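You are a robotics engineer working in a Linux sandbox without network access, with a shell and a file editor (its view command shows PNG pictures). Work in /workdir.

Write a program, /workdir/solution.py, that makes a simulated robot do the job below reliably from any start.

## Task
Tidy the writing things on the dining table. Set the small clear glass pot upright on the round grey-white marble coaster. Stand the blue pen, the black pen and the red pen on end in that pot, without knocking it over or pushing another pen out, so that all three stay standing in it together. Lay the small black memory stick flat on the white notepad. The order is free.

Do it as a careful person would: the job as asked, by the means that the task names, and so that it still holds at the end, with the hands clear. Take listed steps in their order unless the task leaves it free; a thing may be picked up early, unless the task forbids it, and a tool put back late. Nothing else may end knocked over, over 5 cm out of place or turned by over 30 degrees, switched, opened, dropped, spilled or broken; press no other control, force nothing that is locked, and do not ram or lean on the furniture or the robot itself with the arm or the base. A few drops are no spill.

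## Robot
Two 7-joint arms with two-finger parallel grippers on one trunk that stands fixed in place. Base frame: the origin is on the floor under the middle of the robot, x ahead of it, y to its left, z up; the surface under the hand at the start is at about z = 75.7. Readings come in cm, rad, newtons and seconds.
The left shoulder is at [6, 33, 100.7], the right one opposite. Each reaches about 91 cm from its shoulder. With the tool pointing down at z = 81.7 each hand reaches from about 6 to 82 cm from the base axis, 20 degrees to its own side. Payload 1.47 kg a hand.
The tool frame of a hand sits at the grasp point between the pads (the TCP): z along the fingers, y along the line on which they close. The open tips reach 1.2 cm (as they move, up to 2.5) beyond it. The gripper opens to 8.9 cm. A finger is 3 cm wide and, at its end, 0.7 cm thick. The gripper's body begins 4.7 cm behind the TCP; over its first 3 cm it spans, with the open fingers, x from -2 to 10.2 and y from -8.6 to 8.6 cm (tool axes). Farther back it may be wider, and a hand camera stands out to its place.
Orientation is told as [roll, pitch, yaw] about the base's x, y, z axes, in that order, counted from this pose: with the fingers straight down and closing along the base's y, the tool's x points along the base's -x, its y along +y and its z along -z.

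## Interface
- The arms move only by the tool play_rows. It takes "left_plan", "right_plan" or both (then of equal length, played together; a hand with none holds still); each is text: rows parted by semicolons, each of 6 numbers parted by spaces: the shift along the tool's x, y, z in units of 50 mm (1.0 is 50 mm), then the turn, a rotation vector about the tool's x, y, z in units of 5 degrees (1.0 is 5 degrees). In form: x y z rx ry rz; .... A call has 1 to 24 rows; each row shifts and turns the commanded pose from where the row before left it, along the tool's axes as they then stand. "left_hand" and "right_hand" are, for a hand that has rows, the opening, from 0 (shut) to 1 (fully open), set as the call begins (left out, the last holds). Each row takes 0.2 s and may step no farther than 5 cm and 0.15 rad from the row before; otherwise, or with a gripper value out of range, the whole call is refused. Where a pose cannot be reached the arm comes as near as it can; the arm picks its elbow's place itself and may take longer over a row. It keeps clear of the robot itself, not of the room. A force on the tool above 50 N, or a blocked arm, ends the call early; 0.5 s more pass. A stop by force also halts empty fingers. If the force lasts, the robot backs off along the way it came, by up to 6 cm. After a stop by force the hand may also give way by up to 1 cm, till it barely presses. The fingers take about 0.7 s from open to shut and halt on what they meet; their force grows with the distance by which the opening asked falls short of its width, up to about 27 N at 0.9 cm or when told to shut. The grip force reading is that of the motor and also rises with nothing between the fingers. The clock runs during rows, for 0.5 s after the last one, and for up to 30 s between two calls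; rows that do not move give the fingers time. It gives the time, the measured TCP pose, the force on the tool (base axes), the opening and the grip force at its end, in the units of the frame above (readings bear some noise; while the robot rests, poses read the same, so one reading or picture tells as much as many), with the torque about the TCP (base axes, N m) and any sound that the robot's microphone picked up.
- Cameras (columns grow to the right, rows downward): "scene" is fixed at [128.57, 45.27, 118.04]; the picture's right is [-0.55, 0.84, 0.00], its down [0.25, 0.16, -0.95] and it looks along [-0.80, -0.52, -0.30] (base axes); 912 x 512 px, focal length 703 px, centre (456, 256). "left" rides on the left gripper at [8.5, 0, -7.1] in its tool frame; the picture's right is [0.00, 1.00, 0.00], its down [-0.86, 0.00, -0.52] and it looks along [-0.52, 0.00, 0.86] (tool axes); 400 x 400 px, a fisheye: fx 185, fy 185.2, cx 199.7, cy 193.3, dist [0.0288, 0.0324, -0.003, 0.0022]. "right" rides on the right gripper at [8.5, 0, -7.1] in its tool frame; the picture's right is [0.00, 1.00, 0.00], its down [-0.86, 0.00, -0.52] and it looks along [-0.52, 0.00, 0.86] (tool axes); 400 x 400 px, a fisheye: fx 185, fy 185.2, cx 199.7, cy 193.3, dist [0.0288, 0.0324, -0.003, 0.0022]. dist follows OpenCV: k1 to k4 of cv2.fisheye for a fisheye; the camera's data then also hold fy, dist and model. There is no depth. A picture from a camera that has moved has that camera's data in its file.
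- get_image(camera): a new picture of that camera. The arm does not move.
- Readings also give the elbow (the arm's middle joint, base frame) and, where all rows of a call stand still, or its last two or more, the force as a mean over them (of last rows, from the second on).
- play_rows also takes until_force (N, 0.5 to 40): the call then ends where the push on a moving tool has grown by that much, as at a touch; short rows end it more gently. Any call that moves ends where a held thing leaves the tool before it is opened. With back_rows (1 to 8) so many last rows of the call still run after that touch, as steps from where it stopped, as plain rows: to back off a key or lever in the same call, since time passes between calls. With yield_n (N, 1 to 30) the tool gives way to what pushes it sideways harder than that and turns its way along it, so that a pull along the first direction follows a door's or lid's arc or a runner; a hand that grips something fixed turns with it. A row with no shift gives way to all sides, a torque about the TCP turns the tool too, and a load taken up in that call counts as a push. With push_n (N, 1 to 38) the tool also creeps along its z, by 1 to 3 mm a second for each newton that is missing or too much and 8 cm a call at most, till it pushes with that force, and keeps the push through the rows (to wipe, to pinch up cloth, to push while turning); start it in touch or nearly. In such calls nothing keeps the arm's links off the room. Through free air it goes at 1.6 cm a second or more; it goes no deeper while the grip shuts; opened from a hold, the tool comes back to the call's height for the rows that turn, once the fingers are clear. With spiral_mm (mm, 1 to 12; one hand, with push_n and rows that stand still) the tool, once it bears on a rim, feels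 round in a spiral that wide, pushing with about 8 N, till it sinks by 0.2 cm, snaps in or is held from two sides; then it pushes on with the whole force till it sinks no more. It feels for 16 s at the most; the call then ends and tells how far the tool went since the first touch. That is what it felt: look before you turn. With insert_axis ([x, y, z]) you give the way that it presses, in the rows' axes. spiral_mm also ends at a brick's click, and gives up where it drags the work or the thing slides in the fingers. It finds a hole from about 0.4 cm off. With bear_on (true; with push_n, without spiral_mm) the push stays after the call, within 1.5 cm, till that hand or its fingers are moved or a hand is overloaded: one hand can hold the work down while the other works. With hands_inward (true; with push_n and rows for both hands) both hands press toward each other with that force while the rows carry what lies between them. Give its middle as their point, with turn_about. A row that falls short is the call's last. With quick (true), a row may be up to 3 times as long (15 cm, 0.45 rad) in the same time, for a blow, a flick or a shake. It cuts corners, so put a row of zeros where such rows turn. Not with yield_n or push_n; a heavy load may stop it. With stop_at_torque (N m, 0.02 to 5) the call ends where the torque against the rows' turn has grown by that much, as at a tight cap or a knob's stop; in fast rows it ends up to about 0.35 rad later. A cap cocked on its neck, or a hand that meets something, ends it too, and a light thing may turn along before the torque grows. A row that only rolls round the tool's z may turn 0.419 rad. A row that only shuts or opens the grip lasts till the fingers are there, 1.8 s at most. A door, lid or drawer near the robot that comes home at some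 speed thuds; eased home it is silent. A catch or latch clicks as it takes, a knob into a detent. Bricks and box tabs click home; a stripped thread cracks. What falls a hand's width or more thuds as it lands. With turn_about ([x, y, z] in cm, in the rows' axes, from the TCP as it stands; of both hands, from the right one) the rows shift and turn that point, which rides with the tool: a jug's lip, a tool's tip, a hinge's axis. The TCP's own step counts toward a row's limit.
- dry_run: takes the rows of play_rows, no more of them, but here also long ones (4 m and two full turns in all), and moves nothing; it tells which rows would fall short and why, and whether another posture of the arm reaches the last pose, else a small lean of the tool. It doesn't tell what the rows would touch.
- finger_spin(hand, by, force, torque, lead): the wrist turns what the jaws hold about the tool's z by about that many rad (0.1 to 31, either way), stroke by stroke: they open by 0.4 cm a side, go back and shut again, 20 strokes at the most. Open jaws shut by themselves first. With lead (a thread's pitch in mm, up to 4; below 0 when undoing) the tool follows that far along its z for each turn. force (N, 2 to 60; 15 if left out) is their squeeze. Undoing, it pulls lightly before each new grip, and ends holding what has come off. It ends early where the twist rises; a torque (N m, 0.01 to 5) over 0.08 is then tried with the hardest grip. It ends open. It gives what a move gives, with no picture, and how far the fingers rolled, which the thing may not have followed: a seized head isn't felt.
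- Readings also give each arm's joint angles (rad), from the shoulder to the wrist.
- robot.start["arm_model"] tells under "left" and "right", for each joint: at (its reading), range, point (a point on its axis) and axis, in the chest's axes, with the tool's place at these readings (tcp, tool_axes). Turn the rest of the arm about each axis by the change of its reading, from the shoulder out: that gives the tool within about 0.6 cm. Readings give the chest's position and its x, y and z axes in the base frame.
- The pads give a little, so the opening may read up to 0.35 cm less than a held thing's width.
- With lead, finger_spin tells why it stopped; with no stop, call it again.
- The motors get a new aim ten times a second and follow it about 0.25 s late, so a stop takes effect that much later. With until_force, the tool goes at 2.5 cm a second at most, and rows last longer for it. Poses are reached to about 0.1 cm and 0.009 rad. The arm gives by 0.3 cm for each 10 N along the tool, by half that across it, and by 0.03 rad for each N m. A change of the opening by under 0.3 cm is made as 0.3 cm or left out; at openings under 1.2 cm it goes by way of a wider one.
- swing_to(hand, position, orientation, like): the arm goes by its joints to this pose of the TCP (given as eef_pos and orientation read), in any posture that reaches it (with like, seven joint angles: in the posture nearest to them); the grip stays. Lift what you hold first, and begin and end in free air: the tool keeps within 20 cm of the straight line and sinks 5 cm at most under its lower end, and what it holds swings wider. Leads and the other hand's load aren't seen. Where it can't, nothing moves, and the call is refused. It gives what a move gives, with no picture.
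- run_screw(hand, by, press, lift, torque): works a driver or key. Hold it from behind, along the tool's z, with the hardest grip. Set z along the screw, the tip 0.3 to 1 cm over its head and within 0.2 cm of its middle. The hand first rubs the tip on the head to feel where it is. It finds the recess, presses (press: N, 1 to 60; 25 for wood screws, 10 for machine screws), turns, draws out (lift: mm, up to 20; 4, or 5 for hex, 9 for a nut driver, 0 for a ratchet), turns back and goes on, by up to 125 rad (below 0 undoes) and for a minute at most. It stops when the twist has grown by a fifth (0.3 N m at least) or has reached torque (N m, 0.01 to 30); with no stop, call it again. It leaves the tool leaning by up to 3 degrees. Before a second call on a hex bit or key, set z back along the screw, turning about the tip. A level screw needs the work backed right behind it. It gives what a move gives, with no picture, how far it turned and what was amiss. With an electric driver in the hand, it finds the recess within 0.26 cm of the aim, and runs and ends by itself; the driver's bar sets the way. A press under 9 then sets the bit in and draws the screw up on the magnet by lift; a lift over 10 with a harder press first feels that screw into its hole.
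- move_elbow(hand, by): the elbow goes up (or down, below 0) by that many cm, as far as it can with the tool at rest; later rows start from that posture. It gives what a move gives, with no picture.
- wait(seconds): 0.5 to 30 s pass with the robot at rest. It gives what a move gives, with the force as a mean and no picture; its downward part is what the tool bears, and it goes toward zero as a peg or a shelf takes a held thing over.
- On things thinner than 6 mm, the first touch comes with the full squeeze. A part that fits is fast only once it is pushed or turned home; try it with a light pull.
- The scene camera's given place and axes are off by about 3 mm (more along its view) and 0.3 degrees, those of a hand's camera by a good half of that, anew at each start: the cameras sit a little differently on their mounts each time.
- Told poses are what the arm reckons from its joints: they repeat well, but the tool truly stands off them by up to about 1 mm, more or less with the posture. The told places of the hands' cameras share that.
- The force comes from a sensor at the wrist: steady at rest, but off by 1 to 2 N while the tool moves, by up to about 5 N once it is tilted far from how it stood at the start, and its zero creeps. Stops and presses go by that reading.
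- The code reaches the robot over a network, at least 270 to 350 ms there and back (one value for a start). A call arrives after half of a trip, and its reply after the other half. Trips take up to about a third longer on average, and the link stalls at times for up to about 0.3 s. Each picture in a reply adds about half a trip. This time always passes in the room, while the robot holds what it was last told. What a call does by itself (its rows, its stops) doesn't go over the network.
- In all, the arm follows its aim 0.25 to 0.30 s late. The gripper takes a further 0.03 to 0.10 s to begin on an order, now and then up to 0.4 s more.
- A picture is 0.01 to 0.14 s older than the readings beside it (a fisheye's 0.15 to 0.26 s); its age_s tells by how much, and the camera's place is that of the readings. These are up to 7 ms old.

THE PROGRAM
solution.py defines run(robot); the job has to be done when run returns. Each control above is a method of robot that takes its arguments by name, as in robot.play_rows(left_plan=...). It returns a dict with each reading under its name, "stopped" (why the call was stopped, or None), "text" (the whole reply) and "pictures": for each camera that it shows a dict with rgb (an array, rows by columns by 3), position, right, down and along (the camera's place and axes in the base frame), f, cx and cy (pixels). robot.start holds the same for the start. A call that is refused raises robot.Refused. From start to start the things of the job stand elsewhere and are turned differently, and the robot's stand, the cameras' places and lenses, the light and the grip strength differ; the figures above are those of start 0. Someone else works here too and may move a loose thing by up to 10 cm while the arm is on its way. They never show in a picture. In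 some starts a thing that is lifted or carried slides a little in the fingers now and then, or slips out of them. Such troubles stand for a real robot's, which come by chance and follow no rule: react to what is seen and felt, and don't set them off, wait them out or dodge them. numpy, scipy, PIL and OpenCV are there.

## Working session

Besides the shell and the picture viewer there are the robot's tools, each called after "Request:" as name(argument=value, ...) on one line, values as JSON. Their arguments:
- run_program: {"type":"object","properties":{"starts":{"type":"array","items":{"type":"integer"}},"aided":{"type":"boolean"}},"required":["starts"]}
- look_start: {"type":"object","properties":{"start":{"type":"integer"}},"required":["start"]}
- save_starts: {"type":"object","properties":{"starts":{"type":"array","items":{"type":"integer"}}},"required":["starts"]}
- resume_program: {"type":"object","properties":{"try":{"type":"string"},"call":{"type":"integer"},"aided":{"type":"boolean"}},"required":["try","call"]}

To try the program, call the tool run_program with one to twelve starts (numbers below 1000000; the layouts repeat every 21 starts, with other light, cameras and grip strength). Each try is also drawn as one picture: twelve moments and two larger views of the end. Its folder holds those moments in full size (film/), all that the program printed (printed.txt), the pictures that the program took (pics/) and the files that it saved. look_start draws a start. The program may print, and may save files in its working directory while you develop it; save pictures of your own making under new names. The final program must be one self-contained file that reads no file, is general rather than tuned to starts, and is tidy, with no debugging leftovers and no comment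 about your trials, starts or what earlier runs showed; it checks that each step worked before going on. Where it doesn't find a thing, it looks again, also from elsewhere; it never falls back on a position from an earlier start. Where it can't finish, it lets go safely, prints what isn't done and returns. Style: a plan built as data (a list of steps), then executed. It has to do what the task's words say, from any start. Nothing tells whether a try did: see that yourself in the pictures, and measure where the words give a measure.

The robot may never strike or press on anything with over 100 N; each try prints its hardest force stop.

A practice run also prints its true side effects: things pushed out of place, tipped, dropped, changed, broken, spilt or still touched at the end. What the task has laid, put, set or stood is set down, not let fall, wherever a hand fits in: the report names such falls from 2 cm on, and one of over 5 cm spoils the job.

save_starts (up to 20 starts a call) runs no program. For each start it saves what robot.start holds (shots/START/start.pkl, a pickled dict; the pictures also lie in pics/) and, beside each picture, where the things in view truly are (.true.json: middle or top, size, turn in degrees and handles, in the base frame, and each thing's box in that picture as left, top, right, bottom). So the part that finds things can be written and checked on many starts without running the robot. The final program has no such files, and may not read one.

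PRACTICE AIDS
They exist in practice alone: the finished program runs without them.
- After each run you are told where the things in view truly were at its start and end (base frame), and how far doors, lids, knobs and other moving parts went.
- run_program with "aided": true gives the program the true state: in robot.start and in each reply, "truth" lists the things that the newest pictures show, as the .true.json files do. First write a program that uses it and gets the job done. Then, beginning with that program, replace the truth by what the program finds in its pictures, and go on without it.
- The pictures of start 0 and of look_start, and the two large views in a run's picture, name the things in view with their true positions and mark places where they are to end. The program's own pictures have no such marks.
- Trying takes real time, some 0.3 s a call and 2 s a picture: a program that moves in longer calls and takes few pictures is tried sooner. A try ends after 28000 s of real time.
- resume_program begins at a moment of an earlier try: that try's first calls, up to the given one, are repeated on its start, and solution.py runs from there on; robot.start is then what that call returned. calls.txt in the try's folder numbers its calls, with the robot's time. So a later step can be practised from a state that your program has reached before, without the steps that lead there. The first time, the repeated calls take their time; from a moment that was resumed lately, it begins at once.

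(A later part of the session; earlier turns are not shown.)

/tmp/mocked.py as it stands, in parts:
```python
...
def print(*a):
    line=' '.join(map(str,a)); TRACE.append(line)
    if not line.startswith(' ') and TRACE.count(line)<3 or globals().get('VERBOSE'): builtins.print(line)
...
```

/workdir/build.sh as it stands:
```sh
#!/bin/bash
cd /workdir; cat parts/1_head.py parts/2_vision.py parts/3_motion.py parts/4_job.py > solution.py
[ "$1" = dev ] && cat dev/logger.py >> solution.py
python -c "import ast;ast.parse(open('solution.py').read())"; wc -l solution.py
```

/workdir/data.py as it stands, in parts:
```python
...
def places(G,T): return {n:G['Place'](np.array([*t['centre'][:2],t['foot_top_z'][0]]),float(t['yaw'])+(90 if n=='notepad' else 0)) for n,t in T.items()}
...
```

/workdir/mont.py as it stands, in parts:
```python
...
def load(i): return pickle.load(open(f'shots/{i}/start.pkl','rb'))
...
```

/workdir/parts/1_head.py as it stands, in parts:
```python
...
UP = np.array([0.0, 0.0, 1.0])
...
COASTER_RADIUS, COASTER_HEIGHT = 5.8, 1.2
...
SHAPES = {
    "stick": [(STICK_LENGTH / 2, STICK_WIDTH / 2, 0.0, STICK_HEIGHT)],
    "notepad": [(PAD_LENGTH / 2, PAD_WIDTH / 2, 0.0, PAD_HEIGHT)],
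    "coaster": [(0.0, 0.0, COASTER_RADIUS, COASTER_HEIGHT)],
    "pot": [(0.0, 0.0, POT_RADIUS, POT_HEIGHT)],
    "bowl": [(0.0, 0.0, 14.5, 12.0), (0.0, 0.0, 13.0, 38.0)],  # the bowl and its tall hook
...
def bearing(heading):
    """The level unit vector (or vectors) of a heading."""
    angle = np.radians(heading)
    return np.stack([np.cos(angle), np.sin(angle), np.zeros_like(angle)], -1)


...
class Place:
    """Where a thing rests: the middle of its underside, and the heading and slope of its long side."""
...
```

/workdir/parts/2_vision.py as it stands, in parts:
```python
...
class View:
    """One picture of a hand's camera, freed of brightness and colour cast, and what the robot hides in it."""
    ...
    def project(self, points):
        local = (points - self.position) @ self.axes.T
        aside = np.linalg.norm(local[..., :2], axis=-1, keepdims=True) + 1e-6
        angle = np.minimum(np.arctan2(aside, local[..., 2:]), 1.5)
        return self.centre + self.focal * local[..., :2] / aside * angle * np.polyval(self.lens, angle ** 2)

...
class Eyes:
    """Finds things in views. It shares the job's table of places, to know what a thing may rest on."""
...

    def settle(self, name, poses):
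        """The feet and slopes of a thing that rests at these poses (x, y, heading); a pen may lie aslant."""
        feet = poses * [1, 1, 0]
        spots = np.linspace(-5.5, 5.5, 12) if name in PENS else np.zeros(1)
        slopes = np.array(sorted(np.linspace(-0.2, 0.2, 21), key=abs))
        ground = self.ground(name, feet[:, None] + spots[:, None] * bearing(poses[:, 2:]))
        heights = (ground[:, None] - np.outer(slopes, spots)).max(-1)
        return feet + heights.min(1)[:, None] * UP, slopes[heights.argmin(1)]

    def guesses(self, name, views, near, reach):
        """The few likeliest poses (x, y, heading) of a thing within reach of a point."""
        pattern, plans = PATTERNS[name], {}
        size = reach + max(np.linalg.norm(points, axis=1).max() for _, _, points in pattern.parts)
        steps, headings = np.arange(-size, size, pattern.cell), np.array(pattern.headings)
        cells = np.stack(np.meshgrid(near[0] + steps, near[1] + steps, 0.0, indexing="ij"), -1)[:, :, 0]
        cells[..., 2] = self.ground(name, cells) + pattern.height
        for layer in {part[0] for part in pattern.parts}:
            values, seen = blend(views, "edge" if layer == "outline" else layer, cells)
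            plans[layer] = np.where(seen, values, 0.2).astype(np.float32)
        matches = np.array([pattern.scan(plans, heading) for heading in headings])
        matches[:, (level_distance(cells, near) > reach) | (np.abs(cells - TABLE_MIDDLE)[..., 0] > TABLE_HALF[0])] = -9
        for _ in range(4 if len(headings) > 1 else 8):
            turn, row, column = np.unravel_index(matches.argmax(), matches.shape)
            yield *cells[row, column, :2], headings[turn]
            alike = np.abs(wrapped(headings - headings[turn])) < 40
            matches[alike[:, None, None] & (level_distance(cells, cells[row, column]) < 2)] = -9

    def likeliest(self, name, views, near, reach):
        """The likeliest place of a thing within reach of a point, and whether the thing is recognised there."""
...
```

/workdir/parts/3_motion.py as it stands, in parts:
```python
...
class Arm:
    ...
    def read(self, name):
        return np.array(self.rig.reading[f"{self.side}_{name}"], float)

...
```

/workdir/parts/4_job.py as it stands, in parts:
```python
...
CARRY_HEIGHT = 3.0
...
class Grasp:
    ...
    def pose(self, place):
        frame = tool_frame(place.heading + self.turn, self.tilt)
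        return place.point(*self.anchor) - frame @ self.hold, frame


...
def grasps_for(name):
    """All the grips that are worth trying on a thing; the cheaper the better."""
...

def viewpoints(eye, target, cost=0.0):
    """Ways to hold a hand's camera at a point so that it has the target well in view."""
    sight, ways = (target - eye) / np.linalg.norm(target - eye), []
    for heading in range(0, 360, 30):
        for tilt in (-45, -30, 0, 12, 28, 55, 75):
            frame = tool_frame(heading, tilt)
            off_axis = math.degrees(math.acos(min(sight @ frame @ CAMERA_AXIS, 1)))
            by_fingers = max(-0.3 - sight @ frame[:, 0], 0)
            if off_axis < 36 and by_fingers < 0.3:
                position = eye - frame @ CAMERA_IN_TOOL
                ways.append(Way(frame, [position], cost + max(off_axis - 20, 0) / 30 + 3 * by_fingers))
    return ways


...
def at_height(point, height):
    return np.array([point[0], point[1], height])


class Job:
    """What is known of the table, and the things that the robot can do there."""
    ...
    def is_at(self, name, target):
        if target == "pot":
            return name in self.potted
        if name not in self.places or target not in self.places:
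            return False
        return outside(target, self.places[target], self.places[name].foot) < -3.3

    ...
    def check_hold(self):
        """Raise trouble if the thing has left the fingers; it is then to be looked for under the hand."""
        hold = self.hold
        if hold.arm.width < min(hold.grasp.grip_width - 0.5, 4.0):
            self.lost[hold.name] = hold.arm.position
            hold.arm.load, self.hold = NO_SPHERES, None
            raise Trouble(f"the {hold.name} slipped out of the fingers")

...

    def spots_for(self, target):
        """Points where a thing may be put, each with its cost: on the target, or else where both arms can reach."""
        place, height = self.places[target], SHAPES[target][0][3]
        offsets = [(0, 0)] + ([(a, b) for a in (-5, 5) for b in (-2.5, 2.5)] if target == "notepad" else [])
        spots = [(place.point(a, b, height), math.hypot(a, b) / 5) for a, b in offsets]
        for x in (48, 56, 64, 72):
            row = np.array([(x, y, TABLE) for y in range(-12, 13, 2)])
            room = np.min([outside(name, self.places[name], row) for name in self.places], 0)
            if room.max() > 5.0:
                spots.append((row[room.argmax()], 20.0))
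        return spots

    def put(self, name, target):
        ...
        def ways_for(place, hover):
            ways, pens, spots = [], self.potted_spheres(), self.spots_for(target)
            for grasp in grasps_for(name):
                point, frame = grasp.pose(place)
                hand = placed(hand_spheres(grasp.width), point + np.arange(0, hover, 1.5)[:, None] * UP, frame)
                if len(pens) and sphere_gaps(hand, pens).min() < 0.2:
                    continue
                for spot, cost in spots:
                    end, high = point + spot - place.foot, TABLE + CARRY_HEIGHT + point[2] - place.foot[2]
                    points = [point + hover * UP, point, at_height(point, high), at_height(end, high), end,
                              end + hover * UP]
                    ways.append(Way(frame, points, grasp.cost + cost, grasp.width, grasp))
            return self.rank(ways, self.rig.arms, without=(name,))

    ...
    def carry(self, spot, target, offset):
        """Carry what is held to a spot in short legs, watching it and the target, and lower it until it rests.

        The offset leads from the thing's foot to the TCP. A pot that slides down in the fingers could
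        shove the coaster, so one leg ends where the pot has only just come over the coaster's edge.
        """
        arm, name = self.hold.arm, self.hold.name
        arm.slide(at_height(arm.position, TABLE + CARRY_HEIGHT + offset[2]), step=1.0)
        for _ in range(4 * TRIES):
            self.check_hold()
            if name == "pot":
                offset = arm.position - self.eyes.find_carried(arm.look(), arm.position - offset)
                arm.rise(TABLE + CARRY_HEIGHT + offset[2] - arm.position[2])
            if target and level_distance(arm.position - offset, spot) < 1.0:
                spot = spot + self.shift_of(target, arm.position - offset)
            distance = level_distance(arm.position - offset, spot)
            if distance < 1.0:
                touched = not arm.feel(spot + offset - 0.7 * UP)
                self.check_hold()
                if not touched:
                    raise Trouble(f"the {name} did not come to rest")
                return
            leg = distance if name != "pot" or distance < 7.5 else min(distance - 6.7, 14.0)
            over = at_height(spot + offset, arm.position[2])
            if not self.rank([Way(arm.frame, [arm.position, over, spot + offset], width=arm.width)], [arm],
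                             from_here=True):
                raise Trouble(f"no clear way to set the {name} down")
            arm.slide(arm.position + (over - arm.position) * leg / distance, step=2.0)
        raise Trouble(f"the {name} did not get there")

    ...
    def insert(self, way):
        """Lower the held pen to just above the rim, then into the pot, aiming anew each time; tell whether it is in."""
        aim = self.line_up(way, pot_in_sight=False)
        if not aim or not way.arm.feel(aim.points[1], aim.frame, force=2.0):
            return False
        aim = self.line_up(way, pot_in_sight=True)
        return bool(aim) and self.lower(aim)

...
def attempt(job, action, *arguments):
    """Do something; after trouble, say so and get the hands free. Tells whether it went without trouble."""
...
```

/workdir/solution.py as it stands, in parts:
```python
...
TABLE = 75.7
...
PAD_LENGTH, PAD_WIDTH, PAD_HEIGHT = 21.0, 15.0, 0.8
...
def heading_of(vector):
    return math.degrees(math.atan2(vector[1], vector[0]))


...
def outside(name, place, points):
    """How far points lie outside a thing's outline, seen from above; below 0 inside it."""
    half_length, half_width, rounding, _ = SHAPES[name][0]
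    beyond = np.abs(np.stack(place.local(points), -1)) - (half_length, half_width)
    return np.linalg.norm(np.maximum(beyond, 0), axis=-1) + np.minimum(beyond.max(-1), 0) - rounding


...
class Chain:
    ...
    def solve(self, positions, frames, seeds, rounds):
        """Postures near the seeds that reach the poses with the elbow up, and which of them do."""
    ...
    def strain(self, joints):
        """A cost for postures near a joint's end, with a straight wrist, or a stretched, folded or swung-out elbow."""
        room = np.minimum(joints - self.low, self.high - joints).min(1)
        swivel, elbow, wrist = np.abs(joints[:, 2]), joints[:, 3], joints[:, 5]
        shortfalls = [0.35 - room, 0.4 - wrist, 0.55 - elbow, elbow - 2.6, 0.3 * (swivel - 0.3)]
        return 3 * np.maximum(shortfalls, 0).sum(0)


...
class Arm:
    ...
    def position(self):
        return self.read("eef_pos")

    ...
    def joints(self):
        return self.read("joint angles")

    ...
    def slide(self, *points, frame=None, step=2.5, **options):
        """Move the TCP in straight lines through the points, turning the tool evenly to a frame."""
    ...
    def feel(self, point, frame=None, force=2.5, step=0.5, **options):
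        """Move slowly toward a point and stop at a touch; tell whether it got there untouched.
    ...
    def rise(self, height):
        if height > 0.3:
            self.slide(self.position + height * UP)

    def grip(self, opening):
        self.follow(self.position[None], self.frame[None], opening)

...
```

Request:
run_program(starts=[42017,630012], aided=true)

```text
start 42017: the program ran to its end; ended at 284 s after 136 calls; force stops 0; side effects: none; picture: runs/024_start42017/film.png
truly, at the start (base frame, cm): yoghurt pot middle [65.0, 29.0, 79.1], turned 58.0 degrees; marble coaster middle [62.0, 3.0, 76.3], turned 100.0 degrees; pen middle [48.7, -8.2, 76.2], turned 140.0 degrees; pen middle [45.1, 26.0, 76.2], turned 164.0 degrees; pen middle [39.4, 5.3, 76.2], turned 171.0 degrees; memory stick middle [78.0, 1.1, 76.2], turned -89.0 degrees; notepad middle [61.1, -29.9, 76.1], turned -62.0 degrees
truly, at the end (base frame, cm): yoghurt pot middle [62.1, 3.5, 80.3], turned 60.0 degrees; marble coaster middle [62.0, 3.0, 76.3], turned 100.0 degrees; pen middle [63.1, 3.3, 82.5], turned -180.0 degrees; pen middle [63.0, 2.0, 83.2], turned 1.0 degrees; pen middle [63.0, 4.5, 82.7], turned 177.0 degrees; memory stick middle [61.0, -30.0, 77.0], turned -90.0 degrees; notepad middle [61.1, -29.9, 76.1], turned -62.0 degrees; fruit bowl middle [68.0, 55.7, 94.0], turned -54.0 degrees
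All done.
cpu 46.807361614

start 630012: the program ran to its end; ended at 357 s after 165 calls; force stops 0; side effects: usb stick doesn't lie flat; picture: runs/024_start630012/film.png
truly, at the start (base frame, cm): yoghurt pot middle [58.4, 20.3, 79.1], turned -160.0 degrees; marble coaster middle [45.9, 11.9, 76.3], turned 2.0 degrees; pen middle [44.6, -6.3, 76.2], turned 55.0 degrees; pen middle [34.2, 21.6, 76.2], turned 97.0 degrees; pen middle [32.9, 7.8, 76.2], turned 90.0 degrees; memory stick middle [74.4, 10.2, 76.2], turned -95.0 degrees; notepad middle [61.3, -18.1, 76.1], turned -65.0 degrees
truly, at the end (base frame, cm): yoghurt pot middle [45.8, 12.1, 80.3], turned -159.0 degrees; marble coaster middle [45.9, 11.9, 76.3], turned 2.0 degrees; pen middle [46.3, 13.5, 82.8], turned -166.0 degrees; pen middle [46.9, 11.3, 82.8], turned -162.0 degrees; pen middle [46.7, 12.4, 82.5], turned -166.0 degrees; memory stick middle [66.2, -7.3, 76.9], turned -103.0 degrees; notepad middle [61.3, -18.1, 76.1], turned -65.0 degrees; comb middle [82.4, 33.9, 76.0], turned -23.0 degrees; fruit bowl middle [69.6, 65.5, 94.0], turned -60.0 degrees
the stick slipped out of the fingers
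could not get hold of the stick
could not get hold of the stick
Not done: the stick is not on the notepad.
cpu 74.74480564
```

```bash
cd /workdir && grep -n "stick" runs/024_start630012/trace.txt | sed 's/  */ /g; s/ q \[.*\]//' | cut -c1-170 | sed -n 14,75p
```

```text
36: #23 t67.8 l slide<carry<put:stick [74.43, 10.1, 81.2] w5.52 F[0.4, 0.0, -0.4]
37: * ('memory stick', 0) [74.3, 10.2, 79.2] -96.0 0 [78.7, 79.7] in tool [-0.66 -0.09 1.89]
38: #24 t71.3 l slide<carry<put:stick [63.79, -13.25, 81.27] w0.0 F[0.1, -0.7, 0.0] STOP stopped in row 14 (left hand): the held thing left the tool; the commanded pose i
39: * ('memory stick', 0) [66.2, -7.3, 76.9] -103.0 16 [75.7, 78.2] in tool [ 0.64 -6.14 4.71]
40:the stick slipped out of the fingers
42: #26 t75.5 l swing<travel<begin<look_down_on<inspect:stick [54.6, -18.32, 89.9] w0.0 F[0.0, 0.3, -0.2] dq 0.01
43: #27 pic8 left look<look_down_on<inspect:stick
45: ~ likeliest stick ([66.35, -6.74, 75.7], 258.4, 0.0) [0.68, 0.61, 0.57, 0.54] UNSURE
46: #28 t78.9 l swing<travel<begin<look_down_on<known:stick [56.91, -13.34, 92.97] w0.0 F[0.4, -0.2, -0.2] dq 0.01
47: #29 pic9 left look<look_down_on<known:stick<put:stick
48: ~ likeliest stick ([66.24, -7.05, 75.7], 257.8, 0.0) [0.93, 0.82, 0.75, 0.65] UNSURE
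49: #30 t84.0 l swing<travel<begin<look_down_on<known:stick [35.23, 7.93, 92.97] w0.0 F[0.3, -0.1, 0.0] dq 0.03
50: #31 pic10 left look<look_down_on<known:stick<put:stick
51: ~ likeliest stick ([33.55, 22.83, 75.7], 89.2, 0.0) [0.72, 0.69, 0.68, 0.45] UNSURE
52: #32 t88.8 l swing<travel<begin<look_down_on<known:stick [63.13, -0.1, 93.0] w0.0 F[0.1, -0.2, -0.1] dq 0.00
53: #33 pic11 left look<look_down_on<known:stick<put:stick
54: ~ likeliest stick ([66.03, -7.58, 75.7], 256.0, 0.0) [1.23, 1.2, 0.91, 0.8] 
55:could not get hold of the stick
56: #34 t92.5 l swing<travel<begin<look_down_on<inspect:stick [55.36, -14.76, 90.03] w0.0 F[0.3, -0.1, 0.1] dq 0.01
57: #35 pic12 left look<look_down_on<inspect:stick
59: ~ likeliest stick ([66.39, -6.69, 75.7], 257.8, 0.0) [0.7, 0.61, 0.6, 0.58] UNSURE
60: #36 t95.6 l swing<travel<begin<look_down_on<known:stick [59.12, -7.63, 93.06] w0.0 F[0.1, -0.2, -0.3] dq 0.03
61: #37 pic13 left look<look_down_on<known:stick<put:stick
62: ~ likeliest stick ([66.15, -7.33, 75.7], 256.6, 0.0) [1.11, 1.04, 0.87, 0.69] 
63:could not get hold of the stick
64: #38 t99.9 l swing<travel<begin<look_down_on<inspect:stick [55.36, -14.62, 89.94] w0.0 F[0.2, 0.1, 0.3] dq 0.03
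65: #39 pic14 left look<look_down_on<inspect:stick
67: ~ likeliest stick ([66.3, -6.74, 75.7], 257.8, 0.0) [0.72, 0.61, 0.59, 0.51] UNSURE
231: #134 t298.8 l grip<park<begin<look_down_on<inspect:stick [52.02, 32.98, 103.68] w8.88 F[1.3, 0.1, 1.2]
232: #135 t301.1 r swing<travel<begin<look_down_on<inspect:stick [55.27, -14.65, 89.95] w8.88 F[-0.6, 0.6, 0.1] dq 0.05
233: #136 pic48 right look<look_down_on<inspect:stick
235: ~ likeliest stick ([66.45, -6.65, 75.7], 256.0, 0.0) [0.75, 0.67, 0.64, 0.55] UNSURE
236: #137 t304.4 r swing<travel<begin<look_down_on<known:stick [59.27, -7.31, 92.92] w8.88 F[-0.9, 0.7, 0.3] dq 0.02
237: #138 pic49 right look<look_down_on<known:stick<put:stick
238: ~ likeliest stick ([66.18, -7.32, 75.7], 256.6, 0.0) [1.15, 1.07, 0.86, 0.71] 
239:could not get hold of the stick
240: #139 t308.6 r swing<travel<begin<look_down_on<inspect:stick [55.35, -14.56, 89.91] w8.88 F[-0.8, 0.6, 0.4] dq 0.03
241: #140 pic50 right look<look_down_on<inspect:stick
243: ~ likeliest stick ([66.43, -6.67, 75.7], 258.2, 0.0) [0.76, 0.67, 0.65, 0.57] UNSURE
244: #141 t312.1 r swing<travel<begin<look_down_on<known:stick [59.3, -7.32, 92.92] w8.88 F[-0.4, 0.6, 0.2] dq 0.04
245: #142 pic51 right look<look_down_on<known:stick<put:stick
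246: ~ likeliest stick ([66.16, -7.32, 75.7], 256.6, 0.0) [1.18, 1.1, 0.87, 0.69] 
247:could not get hold of the stick
248: #143 t316.5 r swing<travel<begin<look_down_on<inspect:stick [55.38, -14.64, 89.97] w8.88 F[-0.5, 0.4, 0.0] dq 0.03
249: #144 pic52 right look<look_down_on<inspect:stick
251: ~ likeliest stick ([66.41, -6.62, 75.7], 256.6, 0.0) [0.76, 0.66, 0.65, 0.55] UNSURE
252: #145 t319.8 r swing<travel<begin<look_down_on<known:stick [59.34, -7.31, 92.9] w8.88 F[-0.7, 0.3, 0.2] dq 0.04
253: #146 pic53 right look<look_down_on<known:stick<put:stick
254: ~ likeliest stick ([66.18, -7.35, 75.7], 256.6, 0.0) [1.16, 1.08, 0.86, 0.69] 
255:could not get hold of the stick
256: #147 t324.0 r swing<travel<begin<look_down_on<inspect:stick [55.42, -14.56, 90.02] w8.88 F[-0.7, 0.6, 0.2] dq 0.03
257: #148 pic54 right look<look_down_on<inspect:stick
259: ~ likeliest stick ([66.41, -6.68, 75.7], 256.6, 0.0) [0.76, 0.66, 0.66, 0.56] UNSURE
260: #149 t326.7 r swing<travel<begin<look_down_on<inspect:stick [55.48, -14.68, 90.0] w8.88 F[-0.6, 0.3, 0.2] dq 0.00
261: #150 pic55 right look<look_down_on<inspect:stick
263: ~ likeliest stick ([66.47, -6.63, 75.7], 258.2, 0.0) [0.75, 0.65, 0.64, 0.55] UNSURE
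264: #151 t330.1 r swing<travel<begin<look_down_on<known:stick [59.36, -7.38, 93.0] w8.88 F[-0.8, 0.7, 0.3] dq 0.04
265: #152 pic56 right look<look_down_on<known:stick<put:stick
266: ~ likeliest stick ([66.16, -7.32, 75.7], 256.6, 0.0) [1.16, 1.1, 0.86, 0.75] 
267:could not get hold of the stick
268: #153 t334.5 r swing<travel<begin<look_down_on<inspect:stick [55.38, -14.62, 89.93] w8.88 F[-0.9, 0.1, 0.1] dq 0.03
269: #154 pic57 right look<look_down_on<inspect:stick
```

View /workdir/runs/024_start630012/film.png

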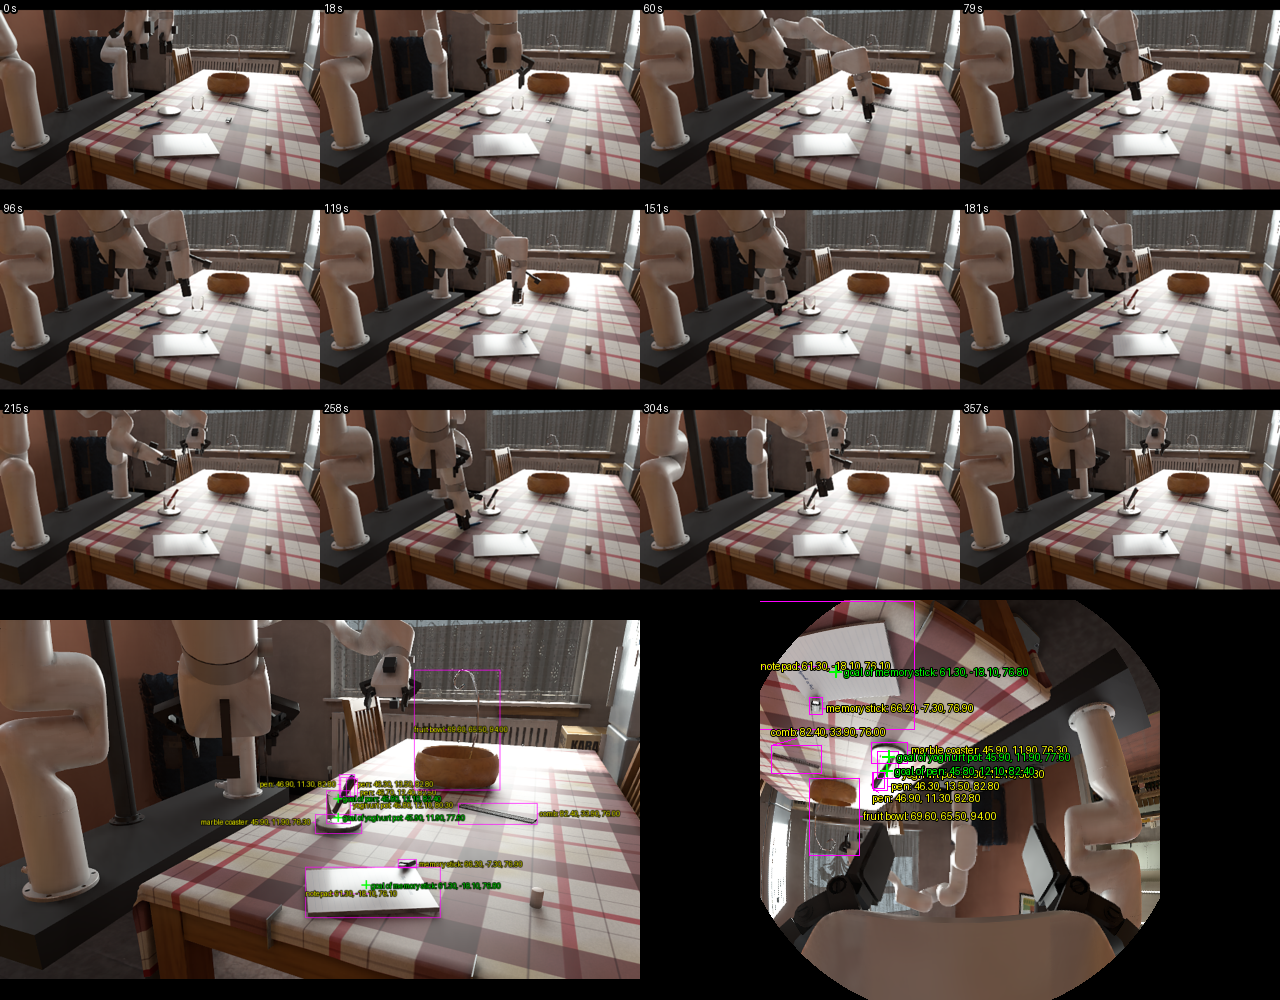

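```bash
cd /workdir && cat > crop.py <<'E'
import sys,pickle,numpy as np,cv2
sys.path.insert(0,'.'); import solution as S
L=pickle.load(open(sys.argv[1]+'/log.pkl','rb')); p=np.array(eval(sys.argv[2])); out=[]
for i in eval(sys.argv[3]):
    tag,c,r,last=L[i]; pic=r['pictures'][c]; v=S.View(pic); u=v.project(p[None])[0]
    out.append(cv2.resize(cv2.getRectSubPix(pic['rgb'],(80,80),tuple(map(float,u))),(320,320),interpolation=cv2.INTER_CUBIC))
while len(out)%4: out.append(out[0]*0)
cv2.imwrite('/tmp/crop.png',np.vstack([np.hstack(out[i:i+4]) for i in range(0,len(out),4)])[...,::-1])
E
python crop.py runs/024_start630012 "[66.2,-7.3,76.9]" "[8,9,11,13]"; cat dev/drop.py; sed -n 1,200p mock.py | cut -c1-220 | head -90
```

```text
# ---- development only: let the second pen fall near the pot, to practise the recovery
_begin=Job.begin; _DROPPED=[]
def _b(self,ways,purpose,make_room=True):
    if purpose.startswith('bring') and len(self.potted)>len(_DROPPED):
        _DROPPED.append(1); arm=self.hold.arm; rng=np.random.default_rng(int(abs(arm.position[0])*1000)); pot=self.places['pot'].foot
        q=arm.joints+rng.uniform(0.55,0.8)*(ways[0].joints-arm.joints); self.travel(arm,q)
        pen=self.pen_in_hand(); mid=pen.end+6*pen.axis; d=(mid-pot)*(1,1,0); want=pot+d/np.linalg.norm(d)*rng.uniform(4,8)
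        arm.rise(TABLE+14-pen.end[2]); arm.slide(arm.position+(want-mid)*(1,1,0)); arm.grip(2.5); arm.grip(0.); print('DROP',np.round(want-pot,1)); self.check_hold()
    return _begin(self,ways,purpose,make_room)
Job.begin=_b
"""Kinematic stand-in for the simulator, to test planning offline."""
import sys, copy, io, contextlib, time, numpy as np, cv
from scipy.spatial.transform import Rotation as Rot
src=''.join(open(f).read() for f in ['parts/1_head.py','dev/aided_eyes.py','parts/3_motion.py','parts/4_job.py','dev/logger.py'])
G={'__name__':'__main__'}; exec(compile(src,'mocked','exec'),G); open('/tmp/mocked.py','w').write(src)
D=np.diag([-1.,1,-1])
class Mock:
    mock=True
    class Refused(Exception): pass
    def __init__(s,i,rng=None):
        s.start=cv.load(i); s.T=[t for t in copy.deepcopy(cv.truth(i)) if t['name']!='fruit bowl']; s.t=0
        if rng is not None:
            for t in s.T:
                if t['name']=='memory stick' or rng.random()<0.5: continue
                for _ in range(50):
                    a=rng.uniform(0,6.28); c=np.array(t['centre'])+rng.uniform(3,10)*np.array([np.cos(a),np.sin(a),0])
                    if all(u is t or np.linalg.norm((c-u['centre'])[:2])>(max(u['size'][:2])+max(t['size'][:2]))/2*0.9 for u in s.T) and c[0]>24 and -42<c[1]<34: t['centre']=list(c.round(1)); break
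        s.ch={h:G['Chain'](s.start['arm_model'][h],np.array(s.start['chest position'])) for h in('left','right')}
        s.q={h:np.array(s.start[h+'_joint angles']) for h in s.ch}; s.w={h:8.88 for h in s.ch}; s.held={}
        s.start['truth']=copy.deepcopy(s.T)
    def pose(s,h): p,R,_,_=s.ch[h].forward(s.q[h]); return p[0],R[0]
    def setrod(s,t,c,d):
        t['centre']=list(c.round(2)); t['yaw']=np.degrees(np.arctan2(d[1],d[0])); e=abs(np.arcsin(np.clip(d[2],-1,1)))
        if t['name']=='pen':
            t['tilt']=np.degrees(e); hh=12*np.sin(e)+1.1*np.cos(e)
        else: hh=t['size'][2]
        t['foot_top_z']=[round(c[2]-hh/2,2),round(c[2]+hh/2,2)]
    def reply(s,stopped=None):
        r={'stopped':stopped,'text':'','time':round(s.t,1)}
        for h in s.ch:
            p,R=s.pose(h); r.update({h+'_eef_pos':list(p.round(2).tolist()),h+'_orientation':list(Rot.from_matrix(R@D).as_euler('xyz')),h+'_joint angles':list(s.q[h]),h+'_gripper_width':s.w[h],h+'_contact_force':[0,0,0]}
            if h in s.held:
                t,c,d=s.held[h]; s.setrod(t,p+R@c,R@d)
        r['truth']=copy.deepcopy(s.T); return r
    def get_image(s,camera): s.t+=0.4; p,R=s.pose(camera); return {'pictures':{camera:{'position':p+R@[8.5,0,-7.1]}},'truth':copy.deepcopy(s.T)}
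    def slip(s,h):
        if h in s.held and G['unlucky'](0.7):
            t,c,d=s.held.pop(h); c=np.array(t['centre']); c[:2]+=np.random.uniform(-2,2,2); c[2]=s.support(c)+(0.55 if t['name']=='pen' else t['size'][2]/2)
            s.setrod(t,c,G['bearing'](np.random.uniform(0,360))); s.w[h]=0.; return True
    def swing_to(s,hand,position,orientation,like):
        if G['unlucky'](): raise s.Refused('no')
        if s.slip(hand) or G['unlucky'](0.5): return s.reply('stop')
        s.t+=1.5+np.abs(np.array(like)-s.q[hand]).max(); s.q[hand]=np.array(like); return s.reply()
    def support(s,xy):
        z=75.7
        for t in s.T:
            d=np.linalg.norm(np.array(t['centre'][:2])-xy[:2])
            if t['name']=='marble coaster' and d<5.8 or t['name']=='notepad' and d<7.5: z=max(z,t['foot_top_z'][1])
        return z
    def play_rows(s,until_force=None,**k):
        h='left' if 'left_plan' in k else 'right'; p,R=s.pose(h); s.t+=1
        if G['unlucky'](0.2): raise s.Refused('no')
        if s.slip(h) or G['unlucky'](0.7): return s.reply('stop')
        rows=np.array([[float(v) for v in r.split()] for r in k[h+'_plan'].split(';')]); assert len(rows)<=24
        if h+'_hand' in k:
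            w=k[h+'_hand']*8.9; assert 0<=w<=8.9; s.t+=0.7
            if w==0 and h not in s.held:
                tip=p+R[:,2]*2
                for t in s.T:
                    c=np.array(t['centre']); d=G['bearing'](float(t['yaw']))
                    if t['name'] in('pen','memory stick','yoghurt pot') and np.linalg.norm(c-tip)<6 and abs((c-tip)@R[:,1])<0.6:
                        s.held[h]=(t,R.T@(c-p),R.T@d); w=t['size'][0] if abs(d@R[:,1])>0.7 else t['size'][1]
            elif h in s.held and w>s.w[h]:
                t,c,d=s.held.pop(h)
                if t['name']=='pen':
                    pot=[u for u in s.T if u['name']=='yoghurt pot'][0]; f=np.array([*pot['centre'][:2],pot['foot_top_z'][0]+0.5]); dd=R@d
                    if dd[2]>0: dd=-dd
                    if dd[2]<-0.5:
                        end=p+R@c+6*dd; a=np.degrees(np.arctan2(*(-dd[1::-1]))); side=(end-f)@G['bearing'](a+90)
                        u=G['bearing'](a); side=np.clip(side,-1.15,1.15); ax=u*np.sin(0.52)+np.array([0,0,np.cos(0.52)]); s.setrod(t,f-np.sqrt(2.15**2-side**2)*u+side*G['bearing'](a+90)+6*ax,-ax)
            elif h in s.held: w=s.w[h]
            s.w[h]=round(w,2)
        for r in rows:
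            assert np.linalg.norm(r[:3])<=1 and np.linalg.norm(r[3:])*np.radians(5)<=0.15
            p=p+R@r[:3]*5; R=R@Rot.from_rotvec(r[3:]*np.radians(5)).as_matrix(); s.t+=0.2; pen=0
            if until_force:
                low=p+R@[-1.5,0,G['finger_reach'](s.w[h])]; pen=s.support(low)-low[2]
                if h in s.held:
                    t,c,d=s.held[h]; c=p+R@c; d=R@d
                    low=c+6*d*np.sign(-d[2]) if t['name']=='pen' and abs(d[2])>0.3 else c-[0,0,t['size'][2]/2]
                    pen=max(pen,s.support(low)+(0.5 if t['name']=='pen' and abs(d[2])>0.3 else 0)-low[2])
            if pen>0: p=p+[0,0,pen]
            q,ok=s.ch[h].solve(p[None],R[None],s.q[h][None],10)
            if not ok[0]: print('MOCK: falls short',h,p)
            s.q[h]=q[0]
            if pen>0: return s.reply('touch')
        return s.reply()
if __name__=='__main__':
    verbose=G['VERBOSE']='-v' in sys.argv
    for a in sys.argv[1:]:
```

View /tmp/crop.png

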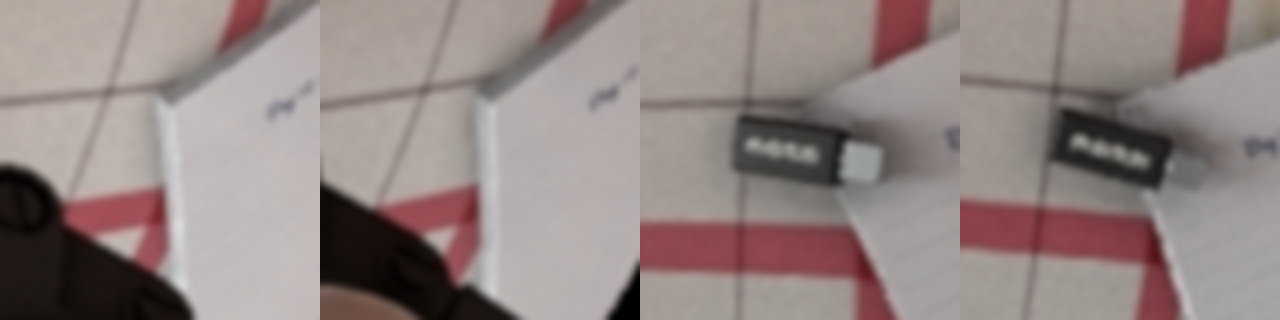

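```bash
cd /workdir && python - <<'E'
p='parts/2_vision.py'; s=open(p).read()
old=s[s.index('    def settle(self'):s.index('    def guesses(self')]
new='''    def settle(self, name, poses):
        """The feet and slopes of a thing that rests at these poses (x, y, heading); over an edge it lies aslant."""
        feet, half = poses * [1, 1, 0], SHAPES[name][0][0]
        spots = np.linspace(-half, half, 23)
        slopes = np.array(sorted(np.linspace(-1, 1, 21), key=abs)) * COASTER_HEIGHT / max(half, 1)
        ground = self.ground(name, feet[:, None] + spots[:, None] * bearing(poses[:, 2:]))
        heights = (ground[:, None] - np.outer(slopes, spots)).max(-1)
        return feet + heights.min(1)[:, None] * UP, slopes[heights.argmin(1)]

'''
open(p,'w').write(s.replace(old,new))
E
./build.sh; cat > t1.py <<'E'
import pickle,numpy as np,solution as S
L=pickle.load(open('runs/024_start630012/log.pkl','rb'))
E=S.Eyes({'notepad':S.Place(np.array([61.3,-18.1,75.7]),-65.)})
for i in (10,11,13,14,15,50,51):
    tag,c,r,last=L[i]; v=S.View(r['pictures'][c]); B=[]; cl=S.climb
    def climb(*a):
        x=cl(*a); B.append(round(float(x[1]),2)); return x
    S.climb=climb; print(i,E.likeliest('stick',[v],np.array([66,-7,75.7]),10),max(B)); S.climb=cl
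E
OMP_NUM_THREADS=1 python t1.py
```

```text
1397 solution.py
10 (Place(foot=array([66.49791704, -7.26958296, 76.14      ]), heading=np.float64(254.4), slope=np.float64(0.13090909090909092)), np.False_) 0.69
11 (Place(foot=array([66.47541704, -7.37083296, 76.14      ]), heading=np.float64(256.0), slope=np.float64(0.13090909090909092)), np.False_) 0.95
13 (Place(foot=array([66.37416704, -7.65208296, 76.17272727]), heading=np.float64(255.99999999999997), slope=np.float64(0.13090909090909092)), np.True_) 1.21
14 (Place(foot=array([66.45416704, -7.29583296, 76.14      ]), heading=np.float64(255.4), slope=np.float64(0.13090909090909092)), np.False_) 0.73
15 (Place(foot=array([66.47541704, -7.52458296, 75.7       ]), heading=np.float64(258.4), slope=np.float64(0.0)), np.True_) 1.1
50 (Place(foot=array([66.32666704, -6.84833296, 76.14      ]), heading=np.float64(253.79999999999998), slope=np.float64(0.13090909090909092)), np.False_) 0.76
51 (Place(foot=array([66.15041704, -7.22208296, 76.17272727]), heading=np.float64(257.2), slope=np.float64(0.13090909090909092)), np.True_) 1.14
```

```bash
cd /workdir && python crop.py runs/024_start630012 "[66.2,-7.3,76.9]" "[10,11,13,14,15,50,51,52]"; cat data.py | head -40; ls *.pkl ev*.py
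```

```text
"""Logged pictures with their truth, for offline vision work."""
import pickle, glob, os, numpy as np, cv2
def env(parts=('1_head','2_vision','3_motion')):
    G={'__name__':'__main__'}; src=''.join(open(f'/workdir/parts/{p}.py').read() for p in parts); open('/tmp/env.py','w').write(src); exec(compile(src,'/tmp/env.py','exec'),G); return G
NAMES={'yoghurt pot':'pot','marble coaster':'coaster','memory stick':'stick','notepad':'notepad','fruit bowl':'bowl','comb':'comb','lip balm':'balm'}
PENS=("blue pen","black pen","red pen")
def named(truth):
    d={NAMES[t['name']]:t for t in truth if t['name'] in NAMES}; pens=[t for t in truth if t['name']=='pen']
    if len(pens)==3: d.update(zip(PENS,pens))
    return d
def runs(pattern='0{09,10}'):
    return sorted(d for d in glob.glob('/workdir/runs/0*') if os.path.exists(d+'/log.pkl') and int(os.path.basename(d)[:3])>=9)
class Shot:
    def __init__(s,G,run,i,tag,cam,reply,last,start):
        s.G,s.run,s.i,s.tag,s.cam,s.pic,s.last,s.start=G,os.path.basename(run),i,tag.replace('look<',''),cam,reply['pictures'][cam],last,start
        s.T=named(reply.get('truth',[])); s._v=None
    def rig(s):
        class R: start=s.start
        rig=s.G['Rig'](R); rig.reading=s.last; return rig
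    def arm(s): return s.rig().arms[s.cam=='right']
    def view(s):
        if s._v is None:
            s._v=s.G['View'](s.pic); s._v.position=s.cal[0].copy(); s._v.free=cv2.imdecode(s.cal[1],-1).astype(np.float32)/20
        return s._v
    def __repr__(s): return f'{s.run}:{s.i}'
def shots(G,run):
    log=pickle.load(open(run+'/log.pkl','rb'))
    for e in log:
        for p in e[2]['pictures'].values():
            if p['rgb'].ndim<3: p['rgb']=cv2.imdecode(p['rgb'],-1)
    S=[Shot(G,run,i,*e,log[0][2]) for i,e in enumerate(log)]
    if not os.path.exists(run+'/cal.pkl'):
        rig=S[0].rig(); cal=[]
        for s in S:
            rig.reading=s.last; v=rig.arms[s.cam=='right'].view(s.pic); cal.append((v.position,cv2.imencode('.png',(v.free*20).astype(np.uint16))[1]))
        pickle.dump(cal,open(run+'/cal.pkl','wb'))
    for s,c in zip(S,pickle.load(open(run+'/cal.pkl','rb'))): s.cal=c
    return S
def spy(G):
    """Records the best match of each search, and lets every search succeed."""
ev1.py
ev2.py
ev3.py
ev4.py
ev5.py
ev6.py
ev7.py
ev8.py
potted.pkl
```

View /tmp/crop.png

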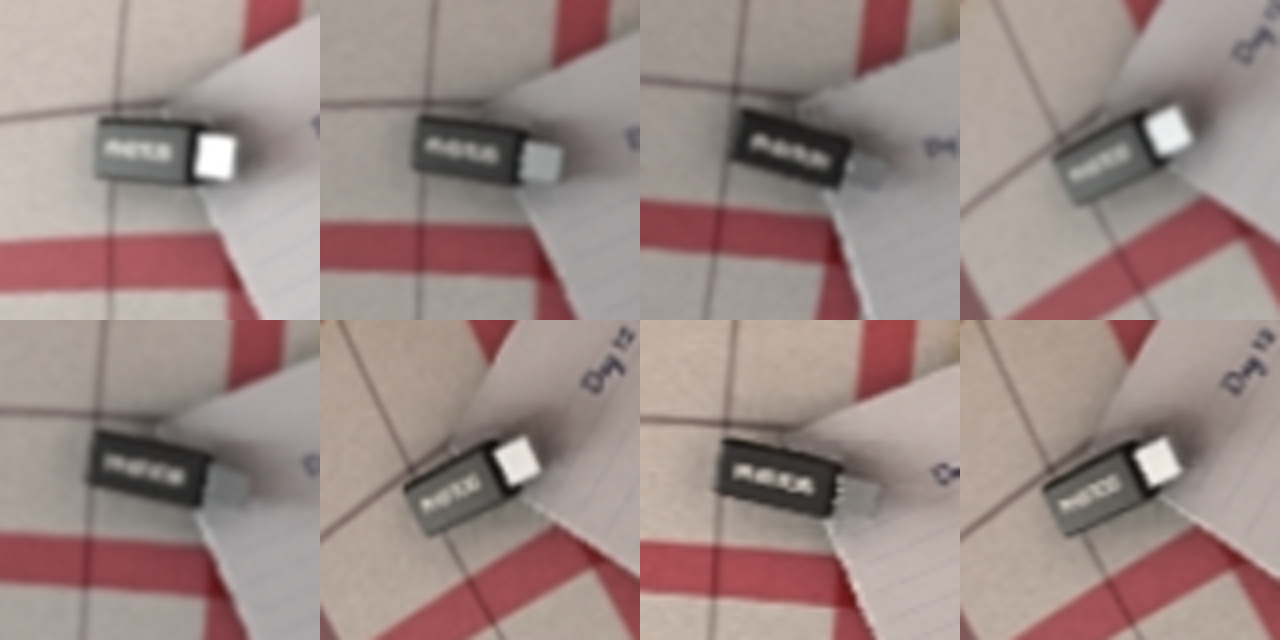

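```bash
cd /workdir && python - <<'E'
p='parts/4_job.py'; s=open(p).read()
def rep(a,b):
    global s
    assert s.count(a)==1,a
    s=s.replace(a,b)
rep('''def viewpoints(''','''def off_centre(grasps):
    """More grips for a thing that lies by or over an edge: shifted along its sides, or from on top of that edge."""
    return [replace(grasp, anchor=tuple(grasp.anchor + shift * bearing(grasp.turn) + lift * UP),
                    cost=grasp.cost + abs(shift) / 3 + 3 * lift)
            for grasp in grasps for shift, lift in ((0, 0), (-1.4, 0), (1.4, 0), (0, PAD_HEIGHT - 0.2))]


def viewpoints(''')
rep('''    def spots_for(self, target):''','''    def room_at(self, points, without=None):
        """How far points are from the nearest thing, seen from above."""
        return np.min([outside(name, place, points) for name, place in self.places.items() if name != without], 0)

    def spots_for(self, target):''')
rep('''np.min([outside(name, self.places[name], row) for name in self.places], 0)''','self.room_at(row)')
rep('''            for grasp in grasps_for(name):
                point, frame = grasp.pose(place)
                hand''','''            cramped = name == "stick" and self.room_at(place.foot, without=name) < 5.0
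            for grasp in off_centre(grasps_for(name)) if cramped else grasps_for(name):
                point, frame = grasp.pose(place)
                hand''')
rep('''touched = not arm.feel(spot + offset - 0.7 * UP)''','''touched = any(not arm.feel(spot + offset - depth * UP) for depth in (0.7, 1.6))''')
open(p,'w').write(s)
E
cat > dev/edge.py <<'E'

# ---- development only: let a thing fall at its target's edge, several times, to practise the recovery
EDGE_THING,EDGE_TARGET,EDGE_RANGE,EDGE_COUNT='stick','notepad',(-0.3,3.0),4
_carry=Job.carry; _DROPS=[]
def _c(self,spot,target,offset):
    if len(_DROPS)>=EDGE_COUNT or not target: return _carry(self,spot,target,offset)
    arm=self.hold.arm; rng=np.random.default_rng(int(abs(arm.position[0])*1000)); T=self.places[target]
    arm.slide(at_height(arm.position,TABLE+CARRY_HEIGHT+offset[2]),step=1.0)
    for _ in range(30):
        d=rng.uniform(*EDGE_RANGE); line=T.foot+np.linspace(0,20,400)[:,None]*bearing(heading_of(self.hold.origin.foot-T.foot)+rng.uniform(-30,30))
        want=line[np.abs(outside(target,T,line)-d).argmin()]; turn=Rotation.from_euler('z',rng.uniform(-60,60)*(EDGE_THING=='stick'),degrees=True).as_matrix()
        goal=want+CARRY_HEIGHT*UP+turn@offset; q,ok=arm.chain.solve(goal[None],(turn@arm.frame)[None],arm.joints[None],20)
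        if ok[0] and arm.chain.strain(q)[0]<0.5: break
    arm.slide(goal,frame=turn@arm.frame); arm.grip(8.9); arm.rise(8); arm.grip(0.); _DROPS.append(1)
    t=[t for t in self.rig.reading['truth'] if EDGE_THING in t['name']]
    print('DROP',self.rig.robot.n,round(d,1),*[(t['centre'],t['tilt'],t['foot_top_z']) for t in t]); self.check_hold()
Job.carry=_c
def real_run(robot):
    job=Job(robot); attempt(job,job.survey)
    for _ in range(EDGE_COUNT+4):
        if job.is_at(EDGE_THING,EDGE_TARGET): break
        attempt(job,job.put,EDGE_THING,EDGE_TARGET); attempt(job,job.inspect,EDGE_THING,EDGE_TARGET)
    print('at target',job.is_at(EDGE_THING,EDGE_TARGET))
E
./build.sh dev; cat dev/edge.py >> solution.py; df -h /workdir | tail -1
```

```text
1479 solution.py
/dev/vda        252G  6.0G   76G   8% /
```

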